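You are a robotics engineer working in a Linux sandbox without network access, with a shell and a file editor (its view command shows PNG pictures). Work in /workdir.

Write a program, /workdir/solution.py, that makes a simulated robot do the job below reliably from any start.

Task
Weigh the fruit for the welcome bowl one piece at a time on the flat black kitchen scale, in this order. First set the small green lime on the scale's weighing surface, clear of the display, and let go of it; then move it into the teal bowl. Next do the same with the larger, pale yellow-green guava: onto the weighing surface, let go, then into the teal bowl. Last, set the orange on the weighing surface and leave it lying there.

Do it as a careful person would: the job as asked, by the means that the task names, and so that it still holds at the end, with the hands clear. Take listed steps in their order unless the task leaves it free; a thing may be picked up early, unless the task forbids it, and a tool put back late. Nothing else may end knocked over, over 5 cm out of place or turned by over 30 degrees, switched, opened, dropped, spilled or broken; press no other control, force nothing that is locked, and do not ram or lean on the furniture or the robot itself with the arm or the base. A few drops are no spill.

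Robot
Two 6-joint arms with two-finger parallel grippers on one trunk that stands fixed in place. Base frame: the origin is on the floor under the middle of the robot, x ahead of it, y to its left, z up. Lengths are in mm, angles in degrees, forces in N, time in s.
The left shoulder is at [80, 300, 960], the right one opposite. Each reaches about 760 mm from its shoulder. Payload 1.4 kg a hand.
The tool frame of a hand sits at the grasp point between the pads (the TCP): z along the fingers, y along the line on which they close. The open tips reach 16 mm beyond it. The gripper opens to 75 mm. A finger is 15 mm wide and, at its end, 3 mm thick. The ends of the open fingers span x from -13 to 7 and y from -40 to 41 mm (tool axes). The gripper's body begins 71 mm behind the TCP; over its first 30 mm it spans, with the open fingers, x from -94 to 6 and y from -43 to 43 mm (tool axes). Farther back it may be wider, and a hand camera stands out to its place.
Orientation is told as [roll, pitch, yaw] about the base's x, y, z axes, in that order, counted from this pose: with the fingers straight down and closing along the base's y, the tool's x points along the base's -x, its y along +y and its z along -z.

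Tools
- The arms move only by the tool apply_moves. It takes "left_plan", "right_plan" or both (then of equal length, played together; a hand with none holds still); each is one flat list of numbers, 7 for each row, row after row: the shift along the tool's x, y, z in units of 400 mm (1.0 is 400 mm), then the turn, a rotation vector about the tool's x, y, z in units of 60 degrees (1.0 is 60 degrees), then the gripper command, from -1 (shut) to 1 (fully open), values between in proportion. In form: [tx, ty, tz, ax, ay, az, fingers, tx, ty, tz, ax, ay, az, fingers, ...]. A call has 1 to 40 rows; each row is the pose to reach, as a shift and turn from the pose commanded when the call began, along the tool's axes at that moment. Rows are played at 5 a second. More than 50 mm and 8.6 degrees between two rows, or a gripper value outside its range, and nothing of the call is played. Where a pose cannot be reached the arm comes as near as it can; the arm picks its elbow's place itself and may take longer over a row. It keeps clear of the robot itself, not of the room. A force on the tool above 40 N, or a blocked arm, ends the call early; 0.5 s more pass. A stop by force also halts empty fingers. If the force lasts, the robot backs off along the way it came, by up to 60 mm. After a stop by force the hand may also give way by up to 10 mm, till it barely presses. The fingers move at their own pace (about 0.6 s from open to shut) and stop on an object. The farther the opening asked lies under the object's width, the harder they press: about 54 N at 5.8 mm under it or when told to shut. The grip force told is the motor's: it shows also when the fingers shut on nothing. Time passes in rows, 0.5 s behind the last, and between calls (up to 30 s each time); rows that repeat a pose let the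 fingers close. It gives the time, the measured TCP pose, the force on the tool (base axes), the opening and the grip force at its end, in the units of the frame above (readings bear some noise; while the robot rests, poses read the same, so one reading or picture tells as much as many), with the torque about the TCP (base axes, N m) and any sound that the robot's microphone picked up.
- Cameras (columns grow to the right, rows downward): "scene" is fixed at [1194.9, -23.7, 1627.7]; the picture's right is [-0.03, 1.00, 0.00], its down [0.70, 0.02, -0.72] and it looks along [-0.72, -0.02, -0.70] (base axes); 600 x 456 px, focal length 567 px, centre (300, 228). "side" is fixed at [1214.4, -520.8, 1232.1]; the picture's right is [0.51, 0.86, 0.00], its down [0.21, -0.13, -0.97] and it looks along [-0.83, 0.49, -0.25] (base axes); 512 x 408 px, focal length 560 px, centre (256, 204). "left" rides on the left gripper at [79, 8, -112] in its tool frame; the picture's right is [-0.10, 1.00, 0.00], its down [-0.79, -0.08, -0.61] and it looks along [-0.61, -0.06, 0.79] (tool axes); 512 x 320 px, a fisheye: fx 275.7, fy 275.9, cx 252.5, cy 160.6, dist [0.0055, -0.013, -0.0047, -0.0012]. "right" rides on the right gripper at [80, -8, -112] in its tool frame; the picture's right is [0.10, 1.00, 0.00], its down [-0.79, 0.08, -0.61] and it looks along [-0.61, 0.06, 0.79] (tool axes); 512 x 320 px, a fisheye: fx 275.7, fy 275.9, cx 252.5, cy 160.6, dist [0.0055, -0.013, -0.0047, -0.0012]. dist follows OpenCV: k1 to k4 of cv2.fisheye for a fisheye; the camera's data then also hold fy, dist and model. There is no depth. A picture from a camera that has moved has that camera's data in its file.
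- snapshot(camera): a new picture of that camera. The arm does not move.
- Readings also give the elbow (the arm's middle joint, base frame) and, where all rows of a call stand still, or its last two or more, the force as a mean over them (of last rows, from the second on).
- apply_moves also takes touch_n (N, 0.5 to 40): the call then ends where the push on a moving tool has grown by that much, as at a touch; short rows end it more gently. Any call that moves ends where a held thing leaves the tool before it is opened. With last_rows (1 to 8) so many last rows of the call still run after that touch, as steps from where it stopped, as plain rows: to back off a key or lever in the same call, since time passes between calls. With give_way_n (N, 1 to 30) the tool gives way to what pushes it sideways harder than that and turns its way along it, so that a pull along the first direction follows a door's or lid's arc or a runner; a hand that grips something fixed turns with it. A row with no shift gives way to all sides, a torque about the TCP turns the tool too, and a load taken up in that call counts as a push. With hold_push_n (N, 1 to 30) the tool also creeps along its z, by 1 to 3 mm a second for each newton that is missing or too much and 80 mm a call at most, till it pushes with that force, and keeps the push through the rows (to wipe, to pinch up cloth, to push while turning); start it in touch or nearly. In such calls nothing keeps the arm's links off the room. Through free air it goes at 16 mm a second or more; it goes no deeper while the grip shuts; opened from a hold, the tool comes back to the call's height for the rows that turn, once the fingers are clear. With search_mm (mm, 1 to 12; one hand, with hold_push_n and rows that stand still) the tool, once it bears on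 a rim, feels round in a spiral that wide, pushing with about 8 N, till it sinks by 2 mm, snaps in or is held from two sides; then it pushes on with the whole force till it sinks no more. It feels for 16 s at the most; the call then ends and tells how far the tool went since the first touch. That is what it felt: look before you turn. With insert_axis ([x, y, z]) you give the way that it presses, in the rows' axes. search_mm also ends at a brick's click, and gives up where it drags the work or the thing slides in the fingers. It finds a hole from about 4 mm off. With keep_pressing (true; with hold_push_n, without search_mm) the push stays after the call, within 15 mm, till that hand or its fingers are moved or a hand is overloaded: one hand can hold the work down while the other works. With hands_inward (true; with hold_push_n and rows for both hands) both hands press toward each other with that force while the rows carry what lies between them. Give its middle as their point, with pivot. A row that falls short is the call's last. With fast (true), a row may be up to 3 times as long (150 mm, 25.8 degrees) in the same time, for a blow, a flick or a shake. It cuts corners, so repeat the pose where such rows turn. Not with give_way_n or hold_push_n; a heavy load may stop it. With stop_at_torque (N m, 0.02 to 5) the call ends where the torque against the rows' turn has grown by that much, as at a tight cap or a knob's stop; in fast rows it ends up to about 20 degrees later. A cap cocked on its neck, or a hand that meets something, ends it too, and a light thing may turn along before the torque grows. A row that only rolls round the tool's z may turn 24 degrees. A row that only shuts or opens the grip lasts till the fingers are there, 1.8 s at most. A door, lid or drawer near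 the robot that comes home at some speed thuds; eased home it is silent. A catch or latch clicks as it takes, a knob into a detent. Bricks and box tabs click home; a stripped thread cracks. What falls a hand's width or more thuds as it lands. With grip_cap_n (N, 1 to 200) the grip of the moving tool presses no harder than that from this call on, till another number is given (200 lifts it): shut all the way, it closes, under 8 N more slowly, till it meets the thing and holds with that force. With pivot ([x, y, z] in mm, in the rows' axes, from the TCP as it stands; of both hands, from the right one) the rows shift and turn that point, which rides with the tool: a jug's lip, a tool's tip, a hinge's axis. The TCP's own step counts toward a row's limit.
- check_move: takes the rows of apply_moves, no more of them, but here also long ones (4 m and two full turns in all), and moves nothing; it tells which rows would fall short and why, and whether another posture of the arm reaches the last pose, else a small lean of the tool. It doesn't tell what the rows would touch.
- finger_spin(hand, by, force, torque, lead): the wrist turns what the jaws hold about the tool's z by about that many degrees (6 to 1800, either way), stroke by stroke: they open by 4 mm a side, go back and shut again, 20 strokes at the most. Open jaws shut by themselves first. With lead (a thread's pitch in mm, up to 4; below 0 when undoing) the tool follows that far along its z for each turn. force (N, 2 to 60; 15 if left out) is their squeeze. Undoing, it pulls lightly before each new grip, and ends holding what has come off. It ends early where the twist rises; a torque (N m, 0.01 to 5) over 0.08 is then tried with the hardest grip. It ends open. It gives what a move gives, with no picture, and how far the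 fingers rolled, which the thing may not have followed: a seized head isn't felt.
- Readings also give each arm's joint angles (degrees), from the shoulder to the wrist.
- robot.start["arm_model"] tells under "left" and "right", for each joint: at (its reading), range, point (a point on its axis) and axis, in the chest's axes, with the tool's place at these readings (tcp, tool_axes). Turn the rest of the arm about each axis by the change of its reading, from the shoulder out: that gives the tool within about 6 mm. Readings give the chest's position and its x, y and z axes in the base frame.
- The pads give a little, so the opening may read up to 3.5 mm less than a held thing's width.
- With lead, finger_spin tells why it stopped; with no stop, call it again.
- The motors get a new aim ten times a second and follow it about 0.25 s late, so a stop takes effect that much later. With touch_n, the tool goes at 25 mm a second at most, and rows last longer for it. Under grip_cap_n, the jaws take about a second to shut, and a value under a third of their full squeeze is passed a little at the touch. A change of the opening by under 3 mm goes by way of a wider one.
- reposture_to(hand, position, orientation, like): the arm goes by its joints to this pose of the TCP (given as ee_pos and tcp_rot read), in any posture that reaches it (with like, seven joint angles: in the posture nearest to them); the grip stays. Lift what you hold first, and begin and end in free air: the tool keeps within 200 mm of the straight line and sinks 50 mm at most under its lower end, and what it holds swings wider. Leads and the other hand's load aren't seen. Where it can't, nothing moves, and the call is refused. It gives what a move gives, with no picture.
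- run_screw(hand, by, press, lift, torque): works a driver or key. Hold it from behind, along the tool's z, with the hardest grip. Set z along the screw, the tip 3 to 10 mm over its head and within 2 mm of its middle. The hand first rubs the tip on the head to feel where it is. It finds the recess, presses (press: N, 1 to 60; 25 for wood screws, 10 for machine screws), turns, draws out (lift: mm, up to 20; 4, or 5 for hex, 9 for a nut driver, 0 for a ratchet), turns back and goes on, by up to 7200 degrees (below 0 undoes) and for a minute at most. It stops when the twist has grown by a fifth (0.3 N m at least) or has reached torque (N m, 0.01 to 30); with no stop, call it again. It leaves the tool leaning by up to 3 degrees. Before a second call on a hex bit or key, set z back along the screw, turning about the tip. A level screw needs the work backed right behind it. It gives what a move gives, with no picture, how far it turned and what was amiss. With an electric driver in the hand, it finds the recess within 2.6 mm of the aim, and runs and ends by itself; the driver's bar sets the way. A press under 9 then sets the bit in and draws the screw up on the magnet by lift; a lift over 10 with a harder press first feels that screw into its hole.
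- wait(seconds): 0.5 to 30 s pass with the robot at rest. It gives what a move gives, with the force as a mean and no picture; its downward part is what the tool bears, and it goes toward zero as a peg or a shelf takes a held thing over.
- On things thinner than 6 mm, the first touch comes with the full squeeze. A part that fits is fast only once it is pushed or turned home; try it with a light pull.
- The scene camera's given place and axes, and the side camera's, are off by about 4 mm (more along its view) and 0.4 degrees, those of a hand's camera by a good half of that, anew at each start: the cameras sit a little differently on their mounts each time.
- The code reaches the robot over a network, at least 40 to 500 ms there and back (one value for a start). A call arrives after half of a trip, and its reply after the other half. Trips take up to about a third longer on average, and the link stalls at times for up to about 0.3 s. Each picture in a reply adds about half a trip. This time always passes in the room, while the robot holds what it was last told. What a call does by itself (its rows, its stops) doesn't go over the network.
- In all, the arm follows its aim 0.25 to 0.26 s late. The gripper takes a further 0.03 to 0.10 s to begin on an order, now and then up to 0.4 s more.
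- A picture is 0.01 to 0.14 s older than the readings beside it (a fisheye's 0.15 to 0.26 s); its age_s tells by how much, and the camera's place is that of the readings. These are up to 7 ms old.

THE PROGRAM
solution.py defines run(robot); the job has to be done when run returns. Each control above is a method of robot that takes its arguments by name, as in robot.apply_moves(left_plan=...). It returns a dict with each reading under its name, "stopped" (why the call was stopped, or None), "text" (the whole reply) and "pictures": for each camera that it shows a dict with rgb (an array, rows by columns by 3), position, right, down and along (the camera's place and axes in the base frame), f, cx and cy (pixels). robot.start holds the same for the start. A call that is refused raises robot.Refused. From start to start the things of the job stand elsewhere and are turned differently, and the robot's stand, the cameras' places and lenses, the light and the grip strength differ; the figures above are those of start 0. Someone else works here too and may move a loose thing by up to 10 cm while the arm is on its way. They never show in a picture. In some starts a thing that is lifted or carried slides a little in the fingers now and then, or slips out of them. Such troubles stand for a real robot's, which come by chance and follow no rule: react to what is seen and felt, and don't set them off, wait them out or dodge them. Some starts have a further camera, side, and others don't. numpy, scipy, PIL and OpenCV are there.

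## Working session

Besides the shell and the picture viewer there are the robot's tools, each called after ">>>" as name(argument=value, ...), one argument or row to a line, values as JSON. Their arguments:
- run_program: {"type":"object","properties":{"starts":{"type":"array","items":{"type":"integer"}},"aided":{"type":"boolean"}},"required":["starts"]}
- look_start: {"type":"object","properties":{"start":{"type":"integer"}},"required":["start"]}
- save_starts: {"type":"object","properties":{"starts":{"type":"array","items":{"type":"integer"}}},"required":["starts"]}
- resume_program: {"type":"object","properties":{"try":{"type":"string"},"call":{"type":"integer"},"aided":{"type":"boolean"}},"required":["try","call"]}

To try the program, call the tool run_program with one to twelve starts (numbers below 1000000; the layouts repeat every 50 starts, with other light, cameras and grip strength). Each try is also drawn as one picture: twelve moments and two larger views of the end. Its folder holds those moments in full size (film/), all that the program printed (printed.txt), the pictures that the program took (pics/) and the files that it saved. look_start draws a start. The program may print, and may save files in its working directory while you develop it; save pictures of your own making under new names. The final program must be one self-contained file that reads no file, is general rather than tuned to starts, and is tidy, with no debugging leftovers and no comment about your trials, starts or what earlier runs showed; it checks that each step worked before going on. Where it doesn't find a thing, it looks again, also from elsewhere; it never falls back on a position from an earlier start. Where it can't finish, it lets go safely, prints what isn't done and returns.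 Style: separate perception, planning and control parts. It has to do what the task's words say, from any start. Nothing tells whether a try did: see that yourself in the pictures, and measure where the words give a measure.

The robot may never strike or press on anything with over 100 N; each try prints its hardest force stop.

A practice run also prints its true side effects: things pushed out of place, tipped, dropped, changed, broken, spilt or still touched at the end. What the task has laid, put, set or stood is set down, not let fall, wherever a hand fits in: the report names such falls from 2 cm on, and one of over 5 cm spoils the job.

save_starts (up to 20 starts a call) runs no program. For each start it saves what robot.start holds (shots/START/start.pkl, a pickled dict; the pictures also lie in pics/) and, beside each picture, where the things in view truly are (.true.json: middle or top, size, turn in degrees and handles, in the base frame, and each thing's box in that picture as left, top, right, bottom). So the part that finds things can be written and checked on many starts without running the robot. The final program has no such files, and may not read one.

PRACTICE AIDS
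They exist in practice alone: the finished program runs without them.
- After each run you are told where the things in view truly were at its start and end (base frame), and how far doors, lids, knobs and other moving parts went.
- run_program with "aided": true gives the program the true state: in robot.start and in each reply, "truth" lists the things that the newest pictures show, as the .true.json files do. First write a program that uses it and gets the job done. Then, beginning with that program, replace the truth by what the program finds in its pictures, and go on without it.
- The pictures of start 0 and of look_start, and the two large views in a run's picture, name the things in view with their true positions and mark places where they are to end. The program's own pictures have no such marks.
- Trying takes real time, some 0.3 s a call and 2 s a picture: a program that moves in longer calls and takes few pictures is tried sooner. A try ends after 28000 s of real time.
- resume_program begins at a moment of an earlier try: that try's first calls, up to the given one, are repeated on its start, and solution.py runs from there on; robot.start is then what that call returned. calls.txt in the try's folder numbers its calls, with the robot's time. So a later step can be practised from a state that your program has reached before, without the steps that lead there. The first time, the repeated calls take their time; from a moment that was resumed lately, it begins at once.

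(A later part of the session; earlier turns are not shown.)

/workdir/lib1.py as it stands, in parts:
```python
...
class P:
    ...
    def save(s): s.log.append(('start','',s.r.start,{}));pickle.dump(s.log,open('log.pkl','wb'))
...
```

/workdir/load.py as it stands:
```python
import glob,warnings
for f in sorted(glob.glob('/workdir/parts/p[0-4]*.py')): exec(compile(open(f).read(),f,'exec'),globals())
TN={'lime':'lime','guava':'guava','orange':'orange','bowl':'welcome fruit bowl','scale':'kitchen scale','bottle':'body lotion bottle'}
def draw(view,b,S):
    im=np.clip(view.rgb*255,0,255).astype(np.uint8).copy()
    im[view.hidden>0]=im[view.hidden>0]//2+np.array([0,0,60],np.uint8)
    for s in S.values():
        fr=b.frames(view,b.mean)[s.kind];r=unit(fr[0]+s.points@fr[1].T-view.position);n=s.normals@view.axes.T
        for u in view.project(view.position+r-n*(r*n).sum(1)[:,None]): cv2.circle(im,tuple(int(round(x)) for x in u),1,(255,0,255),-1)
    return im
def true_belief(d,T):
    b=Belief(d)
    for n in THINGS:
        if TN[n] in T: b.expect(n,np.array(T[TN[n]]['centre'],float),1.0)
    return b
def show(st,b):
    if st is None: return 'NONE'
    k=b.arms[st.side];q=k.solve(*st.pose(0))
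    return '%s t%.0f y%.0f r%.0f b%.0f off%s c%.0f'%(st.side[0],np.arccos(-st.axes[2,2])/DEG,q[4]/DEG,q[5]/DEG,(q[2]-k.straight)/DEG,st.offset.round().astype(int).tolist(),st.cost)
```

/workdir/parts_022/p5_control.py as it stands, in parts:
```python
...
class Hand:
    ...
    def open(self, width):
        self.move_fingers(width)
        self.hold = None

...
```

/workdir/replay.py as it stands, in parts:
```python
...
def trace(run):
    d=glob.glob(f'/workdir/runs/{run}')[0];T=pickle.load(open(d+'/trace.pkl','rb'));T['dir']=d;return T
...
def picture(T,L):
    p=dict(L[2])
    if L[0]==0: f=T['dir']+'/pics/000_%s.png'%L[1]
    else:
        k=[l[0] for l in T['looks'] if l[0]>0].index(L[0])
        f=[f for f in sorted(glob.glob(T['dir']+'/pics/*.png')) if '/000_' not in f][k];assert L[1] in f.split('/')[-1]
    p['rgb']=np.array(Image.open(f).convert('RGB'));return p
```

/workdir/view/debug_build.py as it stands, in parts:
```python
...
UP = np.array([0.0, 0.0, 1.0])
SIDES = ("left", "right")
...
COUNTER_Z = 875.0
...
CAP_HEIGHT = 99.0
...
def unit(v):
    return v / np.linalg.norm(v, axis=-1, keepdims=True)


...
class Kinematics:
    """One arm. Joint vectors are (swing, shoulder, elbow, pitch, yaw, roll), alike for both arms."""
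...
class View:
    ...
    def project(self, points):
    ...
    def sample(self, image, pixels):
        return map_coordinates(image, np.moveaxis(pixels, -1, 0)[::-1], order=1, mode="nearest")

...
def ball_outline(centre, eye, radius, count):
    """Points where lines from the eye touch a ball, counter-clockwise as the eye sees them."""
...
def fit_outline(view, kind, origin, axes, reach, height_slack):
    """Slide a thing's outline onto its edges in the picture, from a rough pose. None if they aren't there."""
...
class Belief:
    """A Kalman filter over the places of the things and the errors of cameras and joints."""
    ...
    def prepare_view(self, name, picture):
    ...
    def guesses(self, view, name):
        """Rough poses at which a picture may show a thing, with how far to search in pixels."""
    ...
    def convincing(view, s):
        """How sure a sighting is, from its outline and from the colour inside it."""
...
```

```bash
cd /workdir; cat parts/p5_control.py; cat build.sh; ls parts; ls
```

```text
# ======================================================================================
# Control: one arm
# ======================================================================================

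class Hand:
    """Plays joint paths on one soft arm and works its gripper."""

    FRICTION = np.array([0.15, 0.8, 0.6, 0.5, 0.25, 0.2]) * DEG    # by how much a moving joint trails its aim
    STIFFNESS = np.array([80, 80, 80, 20, 10, 10]) * 1e3           # of the joints, in N mm for each radian
    HOME = np.array([0, 5, 96, 79, 0, 0]) * DEG
    LARGEST_LAG = 5 * DEG    # in free air; a joint that trails more isn't aimed where it is thought to be
    TOUCH = 2.5              # N with which the fingers feel for a fruit

    def __init__(self, robot, belief, side):
        self.robot, self.belief, self.side = robot, belief, side
        self.arm = belief.arms[side]
        self.aim = belief.joints[side].copy()
        self.aim_is_exact = False
        self.friction, self.sag = self.FRICTION.copy(), np.zeros(6)
        self.sag_doubt = 1.0 * DEG
        self.fingers = 1.0
        self.squeeze = min(fruit.squeeze for fruit in FRUITS.values())
        self.grip_force = 0.0
        self.hold = None

    @property
    def width(self):
        return self.belief.openings[self.side]

    @property
    def is_home(self):
        return np.abs(self.belief.joints[self.side] - self.HOME).max() < 3 * DEG

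    def play(self, aims):
        """Send motor joint vectors as rows."""
        for first in range(0, len(aims), 40):
            (origin, frame), (tcp, axes) = self.arm.pose(self.aim), self.arm.pose(aims[first:first + 40])
            turns = Rotation.from_matrix(frame.T @ axes).as_rotvec(degrees=True)
            rows = np.c_[(tcp - origin) @ frame / 400, turns / 60, np.full(len(tcp), self.fingers)]
            reply = self.robot.apply_moves(**{self.side + "_plan": rows.ravel().tolist()}, grip_cap_n=self.squeeze)
            self.belief.note_reading(reply)
            self.grip_force = reply[self.side + "_gripper_force"]
            self.aim_is_exact &= "out of reach" not in reply["text"]
            if reply["stopped"]:
                self.aim, self.aim_is_exact = self.belief.joints[self.side].copy(), False
                raise Setback(reply["stopped"])
            self.aim = aims[first:first + 40][-1]

    def follow(self, path, step=16.0, pressing=False, bearing=0.0):
        """Move along true joint vectors, by step mm a row at most, leading each joint by what it will trail.
        The bearing is the part of the joints' aim that keeps up a push."""
        tcp, axes = self.arm.pose(path)
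        lengths = np.maximum(np.linalg.norm(np.diff(tcp, axis=0), axis=1), 260 * angle_between(axes[1:], axes[:-1]))
        run = np.r_[0, np.cumsum(lengths + 1e-6)]
        count = int(1.5 * run[-1] / step) + 2
        stops = ease(np.arange(1, count + 1) / count) * run[-1]
        goals = self.belief.motor_joints(self.side, np.stack([np.interp(stops, run, q) for q in path.T], -1))
        at, aims = self.belief.joints[self.side], [self.aim]
        first_lag, settled, against = at - self.aim + bearing, np.zeros(6), np.zeros(6)
        for goal in goals:
            share = 1 - np.exp(-np.abs(goal - at) / (0.6 * self.friction))
            settled, against = settled + share * (1 - settled), against + share * (np.sign(at - goal) - against)
            at, lag = goal, (1 - settled) * first_lag + settled * self.sag + against * self.friction
            aim = np.clip(goal - lag + bearing, self.arm.low + DEG, self.arm.high - DEG)
            aim[2] = max(aim[2], self.arm.straight + 6 * DEG)
            aims.append(aim)
        self.play(self.within_row_limits(np.array(aims + aims[-1:])))
        self.sag_doubt = np.hypot(self.sag_doubt, min(run[-1] / 200, 1.0) * 0.6 * DEG)
        trail = self.belief.joints[self.side] - self.aim
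        self.aim_is_exact &= pressing or np.abs(trail).max() < self.LARGEST_LAG
        if self.aim_is_exact and not pressing:
            self.learn_lag(trail - lag, settled, against)

    def drag(self, path, force):
        """Follow a path slowly while the fingers press down with this force on what they touch."""
        q, shares = self.belief.joints[self.side], np.linspace(0.25, 1, 4)
        bearing = -force * self.arm.jacobian(q, self.arm.pose(q)[0])[2] / self.STIFFNESS
        self.play(self.aim + np.outer(shares, bearing))
        self.follow(path, 6.0, pressing=True, bearing=bearing)
        self.play(self.aim - np.outer(shares, bearing))

    def learn_lag(self, error, settled, against):
        """Share out what the joints trailed otherwise than foreseen between their sag and their friction."""
        error = np.clip(error, -2 * DEG, 2 * DEG)
        by_sag, by_friction = self.sag_doubt ** 2 * settled, (0.25 * self.FRICTION) ** 2 * against
        spread = by_sag * settled + by_friction * against + (0.2 * self.FRICTION) ** 2
        self.sag = np.clip(self.sag + by_sag / spread * error, -3 * DEG, 3 * DEG)
        self.friction = np.clip(self.friction + by_friction / spread * error, 0.3 * self.FRICTION, 2.5 * self.FRICTION)
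        self.sag_doubt = 0.12 * DEG

    def within_row_limits(self, aims):
        """The aims after the first, with more between those that lie too far apart."""
        tcp, axes = self.arm.pose(aims)
        shifts, turns = np.linalg.norm(np.diff(tcp, axis=0), axis=1), angle_between(axes[1:], axes[:-1])
        sizes = np.maximum(shifts / 45, turns / (8 * DEG))
        return np.vstack([np.linspace(a, b, int(size) + 2)[1:] for a, b, size in zip(aims, aims[1:], sizes)])

    def set_opening(self, width):
        """The fingers go to this opening with the next move."""
        self.fingers = float(np.clip(2 * width / FULL_OPENING - 1, -1, 1))

    def move_fingers(self, width):
        self.set_opening(width)
        self.play(np.tile(self.aim, (3, 1)))
        self.sag_doubt = DEG

    def let_go(self, width):
        self.move_fingers(width)
        self.hold = None

    def shut_on(self, name):
        """Feel for a fruit with the lightest squeeze, which closes slowly, then grip it. Tells whether it is held."""
        self.squeeze = self.TOUCH
        for _ in range(3):
            self.move_fingers(0.0)
            if self.grip_force > self.TOUCH / 2:
                break
        self.squeeze = FRUITS[name].squeeze
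        self.move_fingers(0.0)
        return self.holds(name)

    def holds(self, name):
        return -11 < self.width - 2 * FRUITS[name].radius < 8 and self.width < FULL_OPENING - 1.2

    def fix_aim(self):
        """Where the commanded pose is in doubt, command the present one anew. The hand has to be in free air."""
        if self.aim_is_exact:
            return
        q = np.clip(self.belief.joints[self.side], self.arm.low + DEG, self.arm.high - DEG)
        tcp, axes = self.arm.pose(q)
        angles = Rotation.from_matrix(axes @ FINGERS_DOWN.T).as_euler("xyz", degrees=True)
        with suppress(self.robot.Refused):
            reply = self.robot.reposture_to(hand=self.side, position=tcp.tolist(), orientation=angles.tolist(),
                                            like=self.arm.to_reading(q).tolist())
            self.belief.note_reading(reply)
            self.aim, self.aim_is_exact = q, not reply["stopped"]
            self.sag, self.sag_doubt = np.zeros(6), DEG


# ======================================================================================
# Control: the job
# ======================================================================================

class Job:
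    """The steps of the task, each done with checks and begun anew after a setback."""

    STEPS = (("lime", "scale"), ("lime", "bowl"), ("guava", "scale"), ("guava", "bowl"), ("orange", "scale"))
    ATTEMPTS = 8
    DISTRUST = 12.0          # the cost by which each attempt speaks for the other arm at the next one
    VIEWPOINTS = ((25, 380, 15), (35, 480, 33), (0, 380, 15), (50, 400, 20), (-20, 420, 22), (12, 540, 42),
                  (25, 270, 5))
    LAST_LOOK = 44.0         # how far before a fruit the hand is lined up by eye
    LIFT = 32.0              # before a fruit is carried off
    SET_DOWN_PRESS = 6.0     # mm by which the hand aims below the touch
    SLIDE = 0.3              # the share of the way down the bowl's wall that a fruit is guided before it is let go
    ROLL_PUSH = 2.5          # N with which a finger lies on the fruit that it rolls

    def __init__(self, robot):
        self.robot = robot
        self.belief = Belief(robot.start)
        self.planner = Planner(self.belief)
        self.hands = {side: Hand(robot, self.belief, side) for side in SIDES}
        self.fixed_cameras = [name for name in ("scene", "side") if name in robot.start["pictures"]]
        self.done, self.set_aside = set(), set()

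    # ---- seeing

    def take_in(self, camera, picture):
        view = self.belief.prepare_view(camera, picture)
        names = list(THINGS)
        for hand in self.hands.values():
            if hand.hold:
                names.remove(hand.hold.name)
                view.hide([self.held_place(hand)], [FRUITS[hand.hold.name].radius], slack=5)
        return set(self.belief.learn(view, names))

    def held_place(self, hand):
        tcp, axes = self.belief.tool_pose(hand.side)
        return tcp + axes @ hand.hold.offset

    def look(self, *cameras):
        """Take in new pictures. Gives the names of the things that they showed."""
        return set().union(*(self.take_in(camera, self.robot.snapshot(camera=camera)["pictures"][camera])
                             for camera in cameras))

    def survey(self, hand, viewpoint):
        self.travel(hand, self.planner.viewpoint(hand.side, *viewpoint))
        return self.look(hand.side)

    def find(self, *names):
        """Look for things with the fixed cameras, then with the hands from place after place."""
        missing = set(names) - self.look("scene")
        if missing:
            missing -= self.look(*self.fixed_cameras[1:])
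        for viewpoint in self.VIEWPOINTS:
            for hand in sorted(self.hands.values(), key=lambda hand: hand.is_home):
                if missing:
                    missing -= self.survey(hand, viewpoint)
            if missing and viewpoint == self.VIEWPOINTS[1]:
                self.belief.known -= missing
                missing -= self.look(*self.fixed_cameras)
        if missing:
            raise Unfinished("found no " + " and no ".join(sorted(missing)))

    def lies_on(self, name):
        place = self.belief.place(name)
        carrier = self.belief.carrier(place)
        on_pan = (np.abs(self.belief.on_scale(place) - PAN_CENTRE) < PAN_HALF - 0.6 * FRUITS[name].radius).all()
        return "scale's edge" if carrier == "scale" and not on_pan else carrier

    def resting_place(self, hand, name):
        """Watch a fruit till it lies still or in the bowl. Gives what it lies on."""
        before = None
        for _ in range(12):
            self.belief.note_reading(self.robot.wait(seconds=1.0))
            self.belief.loosen(name, 8.0)
            if self.lies_on(name) == "bowl" or name not in self.look(hand.side):
                self.find(name)
            place = self.belief.place(name)
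            if self.lies_on(name) == "bowl" or before is not None and np.linalg.norm(place - before) < 2.5:
                break
            before = place
        return self.lies_on(name)

    # ---- moving

    def travel(self, hand, goal):
        for other in self.hands.values():
            if other is not hand:
                self.park(other)
        hand.fix_aim()
        hand.follow(self.planner.route(hand.side, goal, hand.hold), 26.0 if hand.hold else 38.0)

    def park(self, hand):
        if not hand.is_home:
            hand.fix_aim()
            hand.follow(self.planner.route(hand.side, self.belief.true_joints(hand.side, hand.HOME), hand.hold), 38.0)

    def miss(self, hand, pose):
        """How far the hand is from a pose, along the tool's axes."""
        return (pose[0] - self.belief.tool_pose(hand.side)[0]) @ pose[1]

    def go(self, hand, pose, pressing=False):
        hand.follow(self.planner.line(hand.side, pose), pressing=pressing)

    def reach(self, hand, pose, tolerance, tries):
        """Go straight to a pose and correct what the soft arm leaves over."""
        for _ in range(tries):
            if (np.abs(self.miss(hand, pose)) < tolerance).all():
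                return
            self.go(hand, pose)

    def approach(self, hand, stance, back, name, cameras, replan):
        """Stand off from a stance and plan it anew by what is seen from there, till both agree."""
        for _ in range(4):
            self.travel(hand, self.planner.reachable(hand.side, stance.pose(back)))
            if name not in self.look(*cameras):
                self.find(name)
            stance = replan(stance)
            if stance is None:
                raise Setback(f"the hand can't get to the {name} as planned")
            tcp, axes = self.belief.tool_pose(hand.side)
            if np.linalg.norm(stance.pose(back)[0] - tcp) < 25 and angle_between(axes, stance.axes) < 12 * DEG:
                return stance
        raise Setback(f"the {name} doesn't stay in place")

    # ---- taking a fruit

    def follow_fruit(self, hand, name, stance):
        """Set the stance on the fruit as the hand's camera shows it."""
        if name not in self.look(hand.side):
            raise Setback(f"the {name} isn't before the hand")
        if np.linalg.norm(self.belief.place(name) - stance.centre) > 15:
            raise Setback(f"the {name} has moved")
        stance.centre = self.belief.place(name)

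    def roll_closer(self, name, stance, farther):
        """Lay the back of a finger on a fruit and draw it toward the robot, by so much farther than a usual stroke.
        Tells whether the fruit has come to rest closer."""
        hand, back = self.hands[stance.side], self.planner.ROLL_STAND_OFF
        hand.set_opening(0.0)
        stance = self.approach(hand, stance, back, name, [hand.side], lambda like: self.planner.roll(name, like))
        self.reach(hand, stance.pose(14), [2.5, 5, 3], tries=3)
        self.follow_fruit(hand, name, stance)
        self.reach(hand, stance.pose(14), [2.5, 5, 3], tries=2)
        self.go(hand, stance.pose(0), pressing=True)
        before, outward = stance.centre, unit(stance.axes[:, 2] * [1, 1, 0])
        short = self.miss(hand, stance.pose(0))[2] * outward
        stroke = self.planner.stroke(stance.axes, stance.offset + short @ stance.axes) - farther * outward
        self.belief.expect(name, before + stroke / 2, 8.0)
        stance.centre = before - short + stroke
        hand.drag(self.planner.line(hand.side, stance.pose(0)), self.ROLL_PUSH)
        self.go(hand, stance.pose(back))
        self.resting_place(hand, name)
        return (before - self.belief.place(name)) @ outward > 5

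    def plan_pick(self, name, target):
        """A stance to take a fruit. A far one is first rolled closer, and fruit in the way is set aside."""
        farther = 0.0
        for _ in range(2 * self.ATTEMPTS):
            stance = self.planner.move(name, target)
            if stance and stance.cost < self.planner.STRAINED:
                return stance
            rolling = self.planner.roll(name)
            blocker = self.planner.blocker(name, rolling or stance)
            if blocker and blocker not in self.set_aside:
                self.transfer(blocker, "counter")
                self.set_aside.add(blocker)
            elif rolling:
                farther = 0.0 if self.roll_closer(name, rolling, farther) else min(farther + 8, 24.0)
            elif stance:
                return stance
            else:
                break
        raise Unfinished(f"no arm can take the {name} to the {target}")

    def pick(self, name, target):
        stance = self.plan_pick(name, target)
        self.planner.distrust[stance.side] += self.DISTRUST
        hand, wish = self.hands[stance.side], Hold(name, stance.offset, stance.axes[2])
        stance = self.approach(hand, stance, self.planner.PICK_STAND_OFF, name, [hand.side],
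                               lambda like: self.planner.pick(hand.side, wish, like))
        hand.set_opening(stance.opening)
        slack = np.clip((stance.opening - 2 * FRUITS[name].radius) / 4, 0.8, 2.5)
        for _ in range(4):
            self.reach(hand, stance.pose(self.LAST_LOOK), [4, slack, 8], tries=3)
            self.follow_fruit(hand, name, stance)
            if (np.abs(self.miss(hand, stance.pose(self.LAST_LOOK))) < [6, 1.4 * slack, 12]).all():
                break
        self.reach(hand, stance.pose(0), [3.5, 6, 4.5], tries=2)
        if (np.abs(self.miss(hand, stance.pose(0))) > [8, 9, 10]).any():
            raise Setback(f"the fingers didn't get round the {name}")
        if not hand.shut_on(name):
            raise Setback(f"the fingers missed the {name}")
        tcp, axes = self.belief.tool_pose(hand.side)
        hand.hold = Hold(name, (stance.centre - tcp) @ axes * [1, 0, 1], axes[2])
        for _ in range(2):
            if self.held_place(hand)[2] < stance.centre[2] + self.LIFT / 2:
                hand.follow(self.planner.lift(hand.side, self.LIFT))
        return hand

    # ---- setting it down

    def check_hold(self, hand):
        if not hand.holds(hand.hold.name):
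            raise Setback(f"the {hand.hold.name} has slipped out")

    def put(self, hand, target):
        """Set the held fruit down at the target. Where this hand can't get there, it is set down for another go."""
        name, back = hand.hold.name, self.planner.PUT_STAND_OFF
        self.check_hold(hand)
        stance = self.planner.put(hand.side, hand.hold, target)
        if stance is None and target != "counter":
            return self.put(hand, "scale" if target == "bowl" else "counter")
        if stance is None:
            raise Unfinished(f"there is no room to set the {name} down")
        stance = self.approach(hand, stance, back, "scale" if target == "counter" else target, ["scene", hand.side],
                               lambda like: self.planner.put(hand.side, hand.hold, target, like))
        self.reach(hand, stance.pose(16), 4, tries=2)
        self.check_hold(hand)
        if self.planner.touches_down(name, stance):
            height = stance.centre[2]
            if target == "bowl":
                height -= self.SLIDE * (height - COUNTER_Z - height_in_bowl(name, 0.0))
            stance.centre = np.r_[stance.centre[:2], height - self.SET_DOWN_PRESS]
            self.go(hand, stance.pose(0), pressing=True)
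            if self.held_place(hand)[2] > height + 2:
                self.go(hand, stance.pose(0), pressing=True)
        else:
            self.reach(hand, stance.pose(0), 3.5, tries=2)
        if target == "bowl":
            self.belief.expect(name, self.belief.place("bowl"), 25.0)
        else:
            self.belief.expect(name, self.held_place(hand), 4.0)
        hand.let_go(stance.opening + 4)
        self.go(hand, stance.pose(back + 15))

    # ---- the steps

    def recover(self):
        """Free the hands after a setback. A fruit that one has lost is sought anew."""
        for hand in self.hands.values():
            if hand.hold and not hand.holds(hand.hold.name):
                self.belief.known.discard(hand.hold.name)
                hand.hold = None
            if not hand.hold and 5 < hand.width < FULL_OPENING - 2 and not hand.is_home:
                hand.let_go(hand.width + 16)
            if self.belief.tool_pose(hand.side)[0][2] < COUNTER_Z + 100:
                hand.follow(self.planner.lift(hand.side, 55))
            hand.aim_is_exact = False

    def transfer(self, name, target):
        """Bring a fruit to the target and see it lie there, free of the hand."""
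        trouble, self.planner.distrust = None, dict.fromkeys(SIDES, 0.0)
        for _ in range(self.ATTEMPTS):
            try:
                if trouble:
                    self.recover()
                    trouble = None
                hand = next((hand for hand in self.hands.values() if hand.hold), None)
                if hand is None:
                    self.find(name, "scale", "bowl")
                    if self.lies_on(name) == target == "bowl":
                        return
                    hand = self.pick(name, target)
                self.put(hand, target)
                if self.resting_place(hand, name) == target:
                    return
            except (Setback, self.robot.Refused) as setback:
                trouble = setback
        raise Unfinished(f"the {name} didn't get to the {target}" + (f" ({trouble})" if trouble else ""))

    def get_ready(self):
        """Raise both hands and see the counter with every camera, which also tells their errors."""
        for camera in self.fixed_cameras:
            self.take_in(camera, self.robot.start["pictures"][camera])
        for hand in self.hands.values():
            self.park(hand)
        for hand in (self.hands["right"], self.hands["left"]):
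            for viewpoint in self.VIEWPOINTS[:2]:
                self.survey(hand, viewpoint)

    def misplaced(self):
        """With the hands out of the way, the last steps whose fruit no longer lies where it was put."""
        for hand in self.hands.values():
            self.park(hand)
        self.belief.note_reading(self.robot.wait(seconds=2.0))
        if not {"orange", "scale", "bowl"} <= self.look(*self.fixed_cameras):
            self.find("orange", "scale", "bowl")
        return [(name, target) for name, target in dict(self.STEPS).items() if self.lies_on(name) != target]

    def carry_out(self):
        self.get_ready()
        steps = self.STEPS
        for _ in range(3):
            for step in steps:
                self.transfer(*step)
                self.done.add(step)
            steps = self.misplaced()
            self.done -= set(steps)
            if not steps:
                return
        raise Unfinished("the fruit doesn't stay where it is put")

    def withdraw(self):
        """Set down what a hand still holds and take both hands away."""
        for _ in range(3):
            try:
                self.recover()
                for hand in self.hands.values():
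                    if hand.hold:
                        self.put(hand, "counter")
                    self.park(hand)
                return
            except (Unfinished, Setback, self.robot.Refused) as trouble:
                print(f"While withdrawing: {trouble}.")


def run(robot):
    job = Job(robot)
    try:
        job.carry_out()
        for hand in job.hands.values():
            job.park(hand)
        print("Done: the lime and the guava are weighed and in the bowl, and the orange lies on the scale.")
    except (Unfinished, Setback, robot.Refused) as trouble:
        print(f"Stopped: {trouble}.")
        job.withdraw()
        undone = [f"{name} to the {target}" for name, target in job.STEPS if (name, target) not in job.done]
        print("Not done:", ", ".join(undone) or "the last check")
#!/bin/bash
# build.sh [final]
cd /workdir
python - "$@" <<'P'
import glob,sys
s='\n\n'.join(open(f).read().rstrip('\n')+'\n' for f in sorted(glob.glob('parts/p*.py')))
if sys.argv[1:]!=['final']: s+=open('debug_tail.py').read()
for extra in sys.argv[1:]:
    if extra.endswith('.py'): s+=open(extra).read()
compile(s,'solution.py','exec');open('solution.py','w').write(s);print(len(s.split('\n')),'lines')
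P
p0_head.py
p1_geom.py
p2_view.py
p3_belief.py
p4_plan.py
p5_control.py
__pycache__
base.pkl
bench.py
bench2.py
bench3.py
build.sh
calib.pkl
calib.py
calib2.py
calib3.py
cases.pkl
chain.py
colstat.py
crop.py
crop2.py
data.py
debug_tail.py
grip_test.py
inject_tail.py
jfit.py
keep_013.py
keep_018.py
keep_024.py
keep_final.py
kin_explore.py
lg.sh
lib0.py
lib1.py
load.py
mock.py
near.py
new.pkl
o1.txt
o2.txt
parts
parts_013
parts_018
parts_022
parts_024
parts_029
pics
posefit.pkl
posefit.py
presses.py
pv.py
rel.py
replay.py
roll_test.py
runs
scan.py
shots
solution.py
start0
stiff.py
summ.py
t1.py
t2.py
t3.py
t4.py
t5.py
t6.py
t7.py
t8.py
t_bind.py
t_close.py
t_dbg.py
t_dbg2.py
t_fing.py
t_fixed.py
t_hand.py
t_maps.py
t_plan.py
t_plan2.py
t_plan3.py
tmpl.py
tools_sheet.py
verify.py
view
viz.py
vs.py
```

```bash
cd /workdir; cat debug_tail.py; cat replay.py; cat bench.py | head -80; ls runs | tail -70 | tr '\n' ' '; ls runs/035_start44038 runs/035_start44038/pics; ls shots | tr '\n' ' '
```

```text
# ---------------------------------------------------------------- DEBUG (not in the final file)
import pickle as _pk, time as _tm, functools as _ft
np.set_printoptions(suppress=True, linewidth=200, precision=1)
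_TN={'lime':'lime','guava':'guava','orange':'orange','bowl':'welcome fruit bowl','scale':'kitchen scale','bottle':'body lotion bottle'}
_G={'t':0,'truth':{},'n':0,'log':[],'last':None}
_logf=open('log.txt','w')
def _p(*a): print('%6.1f'%_G['t'],*a,file=_logf,flush=True)
class _R:
    def __init__(s,r): s._r=r;s.start=r.start;s.Refused=r.Refused
    def __getattr__(s,k):
        f=getattr(s._r,k)
        def g(**kw):
            t0=_tm.time();r=f(**kw);_G['n']+=1;kk=k+kw.get('camera','');_G.setdefault('T',{}).setdefault(kk,[]).append(_tm.time()-t0)
            if 'time_s' in r: _G['t']=r['time_s']
            if r.get('truth'): _G['truth']={o['name']:o for o in r['truth']}
            if k!='snapshot':
                _G['last']=r
                for l in r['text'].split('\n'):
                    if not l.startswith(('left_','right_','time_s','chest','stops so far')) and 'joints allow' not in l: _p('   #%d text:'%_G['n'],l[:230])
            return r
        return g
def _wrap(cls,name,pre=None,post=None):
    f=getattr(cls,name)
    def g(*a,**k):
        if pre: pre(*a,**k)
        try: r=f(*a,**k)
        except Setback as e:
            if not getattr(e,'told',0): e.told=1;_p('SETBACK',e);print('setback at %.0f s: %s'%(_G['t'],str(e)[:90]))
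            raise
        if post: post(r,*a,**k)
        return r
    setattr(cls,name,g)
def _st(st,b):
    if st is None: return 'NONE'
    k=b.arms[st.side];q=k.solve(*st.pose(0))
    return '%s at %s tilt%.0f yaw%.0f roll%.0f bend%.0f off%s way%s c%.0f'%(st.side,st.centre,np.arccos(-st.axes[2,2])/DEG,q[4]/DEG,q[5]/DEG,(q[2]-k.straight)/DEG,st.offset,st.way,st.cost)
def _learned(S,b,view,names):
    im=np.clip(view.rgb*255,0,255).astype(np.uint8).copy()
    im[view.hidden>0]=im[view.hidden>0]//4*3+np.array([0,0,60],np.uint8)
    for s in S.values():
        fr=b.frames(view,b.mean)[s.kind];r=unit(fr[0]+s.points@fr[1].T-view.position);n=s.normals@view.axes.T
        for u in view.project(view.position+r-n*(r*n).sum(1)[:,None]): cv2.circle(im,tuple(int(round(x)) for x in u),1,(255,0,255),-1)
    cv2.putText(im,'#%d %s %.0fs'%(_G['n'],view.name,_G['t']),(4,18),0,.6,(255,255,0),2)
    cv2.imwrite('v%03d.jpg'%_G['n'],im[...,::-1])
    T=_G['truth']
    _p('  #%d look'%_G['n'],view.name,' '.join(n+('*' if n in S else '')+(str((b.place(n)-T[_TN[n]]['centre']).round().astype(int)[:3 if n in FRUITS else 2].tolist()).replace(' ','') if _TN[n] in T else str(b.place(n).round().astype(int)[:2].tolist()).replace(' ','')) for n in names if n in b.known))
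_wrap(Belief,'learn',post=_learned)
_wrap(Job,'transfer',pre=lambda j,*a:(_p('==== TRANSFER',*a),a[1]=='counter' and print('aside at %.0f s'%_G['t'])))
_wrap(Job,'pick',pre=lambda j,*a:_p('== pick',*a))
_wrap(Job,'put',pre=lambda j,h,t:_p('== put',t,h.hold.offset))
_wrap(Job,'find',pre=lambda j,*a:_p(' find',*a))
_wrap(Job,'recover',pre=lambda j:_p('== recover'))
_wrap(Job,'roll_closer',pre=lambda j,n,st,f:(_p('== roll',n,f),print('roll at %.0f s'%_G['t'],j.belief.place(n),f)))
_wrap(Job,'misplaced',post=lambda r,j:_p('== misplaced',r))
def _keep(j,cam,pic):
    import copy
    _G.setdefault('looks',[]).append((_G['n'],cam,{k:v for k,v in pic.items() if k!='rgb'},copy.deepcopy({k:v for k,v in j.belief.__dict__.items() if k!='arms'}),{s:h.hold and dict(h.hold.__dict__) for s,h in j.hands.items()},_G['truth']))
_wrap(Job,'take_in',pre=_keep)
_wrap(Hand,'play',post=lambda r,h,aims:_G.setdefault('moves',[]).append((_G['n'],h.side,aims.copy(),h.belief.joints[h.side].copy(),h.hold and h.hold.name,_G['last'][h.side+'_wrist_force'],h.width,_G['last'][h.side+'_gripper_force'],_G['last'][h.side+'_moment'])))
_wrap(Job,'resting_place',post=lambda r,j,h,n:_p(' rests on',r,j.belief.place(n)))
_wrap(Job,'approach',pre=lambda j,h,st,*a:_p(' stance',_st(st,j.belief)),post=lambda st,j,*a:_p(' STANCE',_st(st,j.belief)))
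_wrap(Job,'reach',post=lambda r,j,h,pose,*a,**k:_p('  #%d reached, miss'%_G['n'],j.miss(h,pose),'F',_G['last'][h.side+'_wrist_force'],'w',h.width))
_wrap(Hand,'follow',post=lambda r,h,path,*a,**k:_p('   #%d moved %.0f miss'%(_G['n'],np.linalg.norm(np.subtract(*h.arm.pose(path[[0,-1]])[0]))),h.arm.pose(path[-1])[0]-h.belief.tool_pose(h.side)[0],'lag',(h.belief.joints[h.side]-h.aim)/DEG,'w%.1f'%h.width,'PRESS' if k.get('pressing') else ''))
_wrap(Hand,'shut_on',post=lambda r,h,n:_p('  #%d shut'%_G['n'],h.width,_G['last'][h.side+'_gripper_force']))
def _rel(h,w):
    if h.hold and h.belief.carrier(h.belief.tool_pose(h.side)[0])=='bowl':
        h.robot.snapshot(camera='scene');T=_G['truth']
        if h.hold.name in T and _TN['bowl'] in T:
            c=np.array(T[h.hold.name]['centre']);print('release',h.hold.name,'R%.0f z%.0f'%(np.linalg.norm((c-T[_TN['bowl']]['centre'])[:2]),c[2]),'bowl tilt',T[_TN['bowl']].get('tilt'))
_wrap(Hand,'let_go',pre=_rel,post=lambda r,h,w:_p('  #%d open'%_G['n'],h.width))
_run=run
def run(robot):
    t=_tm.time();c=_tm.process_time()
    try: _run(_R(robot))
    finally: _pk.dump({k:_G.get(k) for k in ('looks','moves')}|{'start':{k:(v if k!='pictures' else {c:{a:b for a,b in p.items() if a!='rgb'} for c,p in v.items()}) for k,v in robot.start.items()}},open('trace.pkl','wb'));_p({k:(len(v),round(sum(v))) for k,v in _G['T'].items()});print('robot time %.0f s, real %.0f s, cpu %.0f s, calls %d'%(_G['t'],_tm.time()-t,_tm.process_time()-c,_G['n']))
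from load import *
import pickle,copy
from PIL import Image
np.set_printoptions(suppress=True,precision=1,linewidth=200)
def trace(run):
    d=glob.glob(f'/workdir/runs/{run}')[0];T=pickle.load(open(d+'/trace.pkl','rb'));T['dir']=d;return T
def belief_at(T,n):
    """belief before the look n"""
    L=[l for l in T['looks'] if l[0]>=n][0]
    b=Belief.__new__(Belief);b.__dict__.update(copy.deepcopy(L[3]));b.arms={s:Kinematics(T['start'],s) for s in SIDES}
    return b,L
def picture(T,L):
    p=dict(L[2])
    if L[0]==0: f=T['dir']+'/pics/000_%s.png'%L[1]
    else:
        k=[l[0] for l in T['looks'] if l[0]>0].index(L[0])
        f=[f for f in sorted(glob.glob(T['dir']+'/pics/*.png')) if '/000_' not in f][k];assert L[1] in f.split('/')[-1]
    p['rgb']=np.array(Image.open(f).convert('RGB'));return p
from replay import *
import time,sys
def cases():
    out=[]
    for d in sorted(glob.glob('runs/01[123]*')):
        T=trace(d[5:]);seen=set()
        for i,L in enumerate(T['looks']):
            for s,h in L[4].items():
                if h and h['name']!='orange' and L[1]==s:
                    k=(h['name'],tuple(h['offset']))
                    if k in seen: continue
                    seen.add(k)
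                    if sum(x[0]==h['name'] for x in seen)==2:
                        b,_=belief_at(T,L[0]);out.append((d[5:],s,h,b))
    return out
if __name__=='__main__':
    C=cases();pickle.dump([(d,s,h,{k:v for k,v in b.__dict__.items() if k!='arms'},trace(d)['start']) for d,s,h,b in C],open('cases.pkl','wb'))
    for d,s,h,b in C:
        if h['name']=='lime': print(d,s[0],b.place('bowl')[:2],'%.0f %.0f'%tuple(b.arms[x].radius(b.place('bowl')) for x in SIDES),b.place('scale')[:2])
024_start41 024_start42 024_start43 024_start44 025_start128802 025_start130 025_start240116 025_start333025 025_start417738 025_start505510 025_start612231 025_start71339 025_start777704 025_start845612 025_start950021 025_start99 026_start333025 027_start333025 028_start154244 028_start20402 028_start268807 028_start31653 028_start333025 028_start390027 028_start444435 028_start572319 028_start699933 028_start731114 028_start87743 028_start999986 029_start199914 029_start226440 029_start45 029_start46 029_start47 029_start48 029_start518890 029_start543638 029_start963439 029_start96441 030_start268807 030_start46 031_start268807 031_start46 032_start1046 032_start11031 032_start12098 032_start4057 032_start46 032_start48 032_start5009 032_start6010 032_start70096 032_start7072 032_start8024 032_start9027 033_start48 034_start46 035_start23048 035_start31096 035_start40014 035_start41015 035_start42005 035_start43028 035_start44038 035_start45045 035_start46 035_start46027 035_start47057 035_start48 runs/035_start44038:
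calls.txt
film
film.png
log.txt
pics
printed.txt
solution.py
trace.pkl
v000.jpg
v006.jpg
v008.jpg
v011.jpg
v013.jpg
v014.jpg
v015.jpg

runs/035_start44038/pics:
000_left.json
000_left.png
000_right.json
000_right.png
000_scene.json
000_scene.png
000_side.json
000_side.png
007_right.json
007_right.png
010_right.json
010_right.png
014_left.json
014_left.png
017_left.json
017_left.png
018_scene.json
018_scene.png
019_side.json
019_side.png
0 1 10 11 12 13 14 15 16 17 18 19 2 20 21 22 23 24 25 26 27 28 29 3 30 31 32 33 34 4 5 6 7 8 9 
```

```bash
cd /workdir; cat load.py; cat > t_bot.py <<'E'
from replay import *
import sys
T=trace(sys.argv[1]); true=np.array([float(sys.argv[2]),float(sys.argv[3]),COUNTER_Z])
tiles=[]
for L in T['looks'][:8]:
    b=Belief.__new__(Belief);b.__dict__.update(copy.deepcopy(L[3]));b.arms={s:Kinematics(T['start'],s) for s in SIDES}
    v=b.prepare_view(L[1],picture(T,L))
    u=v.project(true+UP*CAP_HEIGHT)
    pts=v.project(ball_outline(true+UP*CAP_HEIGHT,v.position,7,12))
    sh=v.project(ball_outline(true+UP*68,v.position,9.0,16))
    print(L[0],L[1],u,'hue',np.median(v.sample(v.hue,pts)),'sat %.2f val %.2f like %.2f'%tuple(np.median(v.sample(x,pts)) for x in (v.sat,v.val,v.like['bottle'])),'shoulder sat %.2f val %.2f'%tuple(np.median(v.sample(x,sh)) for x in (v.sat,v.val)),'gains',np.round(b.gains[L[1]],2).tolist())
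    for o,a,r in b.guesses(v,'bottle'):
        s=fit_outline(v,'bottle',o,a,r,8.0 if L[1] in SIDES else 3.0)
        print('    guess',o,s and (s.origin,round(s.support,2),round(s.agreement,2),round(b.convincing(v,s),2)))
    if 0<u[0]<v.size[0] and 0<u[1]<v.size[1]:
        M=np.float32([[4,0,120-4*u[0]],[0,4,90-4*u[1]]])
        a=cv2.warpAffine(np.clip(v.rgb*255,0,255).astype(np.uint8),M,(240,300));m=cv2.warpAffine((v.like['bottle']*255).astype(np.uint8),M,(240,300))
        tiles.append(np.vstack([a,np.dstack([m]*3)]))
Image.fromarray(np.hstack(tiles)).save('view/a.png')
E
python3 t_bot.py 035_start44038 620 180
```

```text
import glob,warnings
for f in sorted(glob.glob('/workdir/parts/p[0-4]*.py')): exec(compile(open(f).read(),f,'exec'),globals())
TN={'lime':'lime','guava':'guava','orange':'orange','bowl':'welcome fruit bowl','scale':'kitchen scale','bottle':'body lotion bottle'}
def draw(view,b,S):
    im=np.clip(view.rgb*255,0,255).astype(np.uint8).copy()
    im[view.hidden>0]=im[view.hidden>0]//2+np.array([0,0,60],np.uint8)
    for s in S.values():
        fr=b.frames(view,b.mean)[s.kind];r=unit(fr[0]+s.points@fr[1].T-view.position);n=s.normals@view.axes.T
        for u in view.project(view.position+r-n*(r*n).sum(1)[:,None]): cv2.circle(im,tuple(int(round(x)) for x in u),1,(255,0,255),-1)
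    return im
def true_belief(d,T):
    b=Belief(d)
    for n in THINGS:
        if TN[n] in T: b.expect(n,np.array(T[TN[n]]['centre'],float),1.0)
    return b
def show(st,b):
    if st is None: return 'NONE'
    k=b.arms[st.side];q=k.solve(*st.pose(0))
    return '%s t%.0f y%.0f r%.0f b%.0f off%s c%.0f'%(st.side[0],np.arccos(-st.axes[2,2])/DEG,q[4]/DEG,q[5]/DEG,(q[2]-k.straight)/DEG,st.offset.round().astype(int).tolist(),st.cost)
0 scene [331.7 199.3] hue 6.194997 sat 0.42 val 1.02 like 1.00 shoulder sat 0.46 val 0.79 gains [1.08, 1.12, 1.15]
    guess [614.5 169.5 875. ] (array([614.2, 168.2, 875.3]), np.float64(1.0), np.float64(1.0), np.float64(0.0))
0 side [364.1 242.1] hue 5.956291 sat 0.41 val 0.89 like 1.00 shoulder sat 0.22 val 0.92 gains [0.92, 0.93, 0.96]
6 right [347.  253.6] hue 29.987135 sat 0.29 val 0.37 like 0.00 shoulder sat 0.29 val 0.36 gains [1.02, 1.0, 0.99]
    guess [501.3 338.1 875. ] (array([499.8, 322.3, 876.4]), np.float64(0.42), np.float64(0.59), np.float64(0.25))
8 right [288.8 172.9] hue 9.409235 sat 0.60 val 0.59 like 1.00 shoulder sat 0.47 val 0.77 gains [1.08, 1.06, 1.07]
    guess [532.7 396.9 875. ] (array([514.6, 345.8, 875.2]), np.float64(0.75), np.float64(0.75), np.float64(0.56))
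    guess [538.8 414.2 871. ] (array([519.9, 361.6, 869.7]), np.float64(0.71), np.float64(0.71), np.float64(0.5))
    guess [626.3 182.9 875. ] (array([634.9, 193.5, 870.3]), np.float64(1.0), np.float64(1.0), np.float64(0.0))
    guess [619.7 176.  877.8] (array([634.2, 192.9, 870.5]), np.float64(1.0), np.float64(1.0), np.float64(0.0))
11 left [370.9 197.9] hue 20.227764 sat 0.16 val 0.16 like 0.00 shoulder sat 0.16 val 0.15 gains [1.19, 1.19, 1.21]
13 left [480.5  82. ] hue 8.466382 sat 0.60 val 0.55 like 1.00 shoulder sat 0.48 val 0.73 gains [1.16, 1.12, 1.11]
    guess [628.5 181.4 875. ] (array([635.2, 182.9, 872.3]), np.float64(1.0), np.float64(1.0), np.float64(0.0))
    guess [623.6 180.  877. ] (array([634.1, 182.6, 872.7]), np.float64(1.0), np.float64(1.0), np.float64(0.0))
    guess [525.2 161.  875. ] (array([533.9, 150.9, 866.1]), np.float64(0.54), np.float64(0.54), np.float64(0.0))
14 scene [329.9 205.5] hue 7.354088 sat 0.52 val 0.79 like 1.00 shoulder sat 0.40 val 0.81 gains [1.05, 1.08, 1.12]
    guess [622.3 184.1 875. ] (array([621.9, 182.5, 875.4]), np.float64(1.0), np.float64(1.0), np.float64(0.0))
15 side [365.2 241.7] hue 5.4904203 sat 0.41 val 0.90 like 1.00 shoulder sat 0.19 val 0.92 gains [0.92, 0.94, 0.97]
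```

View /workdir/view/a.png

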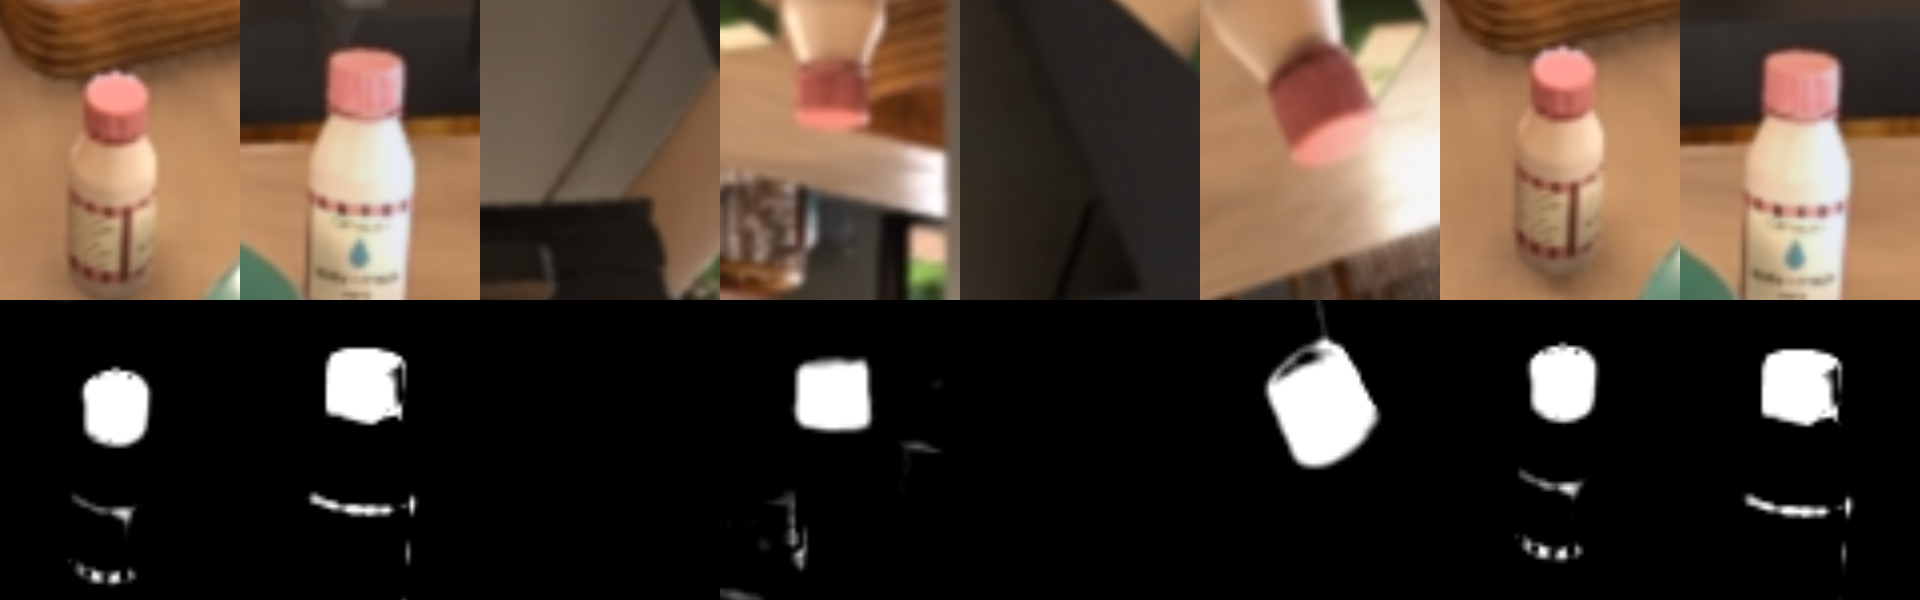

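```bash
cd /workdir; cat > t_bot2.py <<'E'
from replay import *
import sys,os
from multiprocessing import Pool
def one(d):
    out=[]
    try: T=trace(d[5:])
    except Exception: return out
    if not T['looks']: return out
    for L in T['looks'][:14]:
        try:
            b=Belief.__new__(Belief);b.__dict__.update(copy.deepcopy(L[3]));b.arms={s:Kinematics(T['start'],s) for s in SIDES}
            v=b.prepare_view(L[1],picture(T,L))
        except Exception as e: return out
        tr=[l[5][TN['bottle']]['centre'] for l in T['looks'] if TN['bottle'] in l[5]]
        if tr: true=np.array(tr[0],float)
        else:
            l=T['looks'][-1][3]
            if 'bottle' not in l['known']: return out
            true=l['mean'][l['slots']['bottle'][:3]]
        for o,a,r in b.guesses(v,'bottle'):
            s=fit_outline(v,'bottle',o,a,r,8.0 if L[1] in SIDES else 3.0)
            if s is None: continue
            sh=v.project(ball_outline(s.origin+UP*68,v.position,9.0,16))
            out.append((d[5:],L[0],L[1],np.linalg.norm((s.origin-true)[:2]),s.support,s.agreement,*(np.median(v.sample(x,sh)) for x in (v.hue,v.sat,v.val)),np.degrees(np.arcsin(unit(v.position-s.origin-UP*CAP_HEIGHT)[2])),b.convincing(v,s),s.origin[2]-COUNTER_Z,s.origin[0],s.origin[1]))
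    return out
if __name__=='__main__':
    ds=[d for d in sorted(glob.glob('runs/0[23]*')) if os.path.exists(d+'/trace.pkl')]
    print(len(ds))
    with Pool(2) as p: R=sum(p.map(one,ds),[])
    pickle.dump(R,open('bot.pkl','wb'));print(len(R))
E
OMP_NUM_THREADS=1 timeout 570 python3 t_bot2.py
```

```text
62
1414
```

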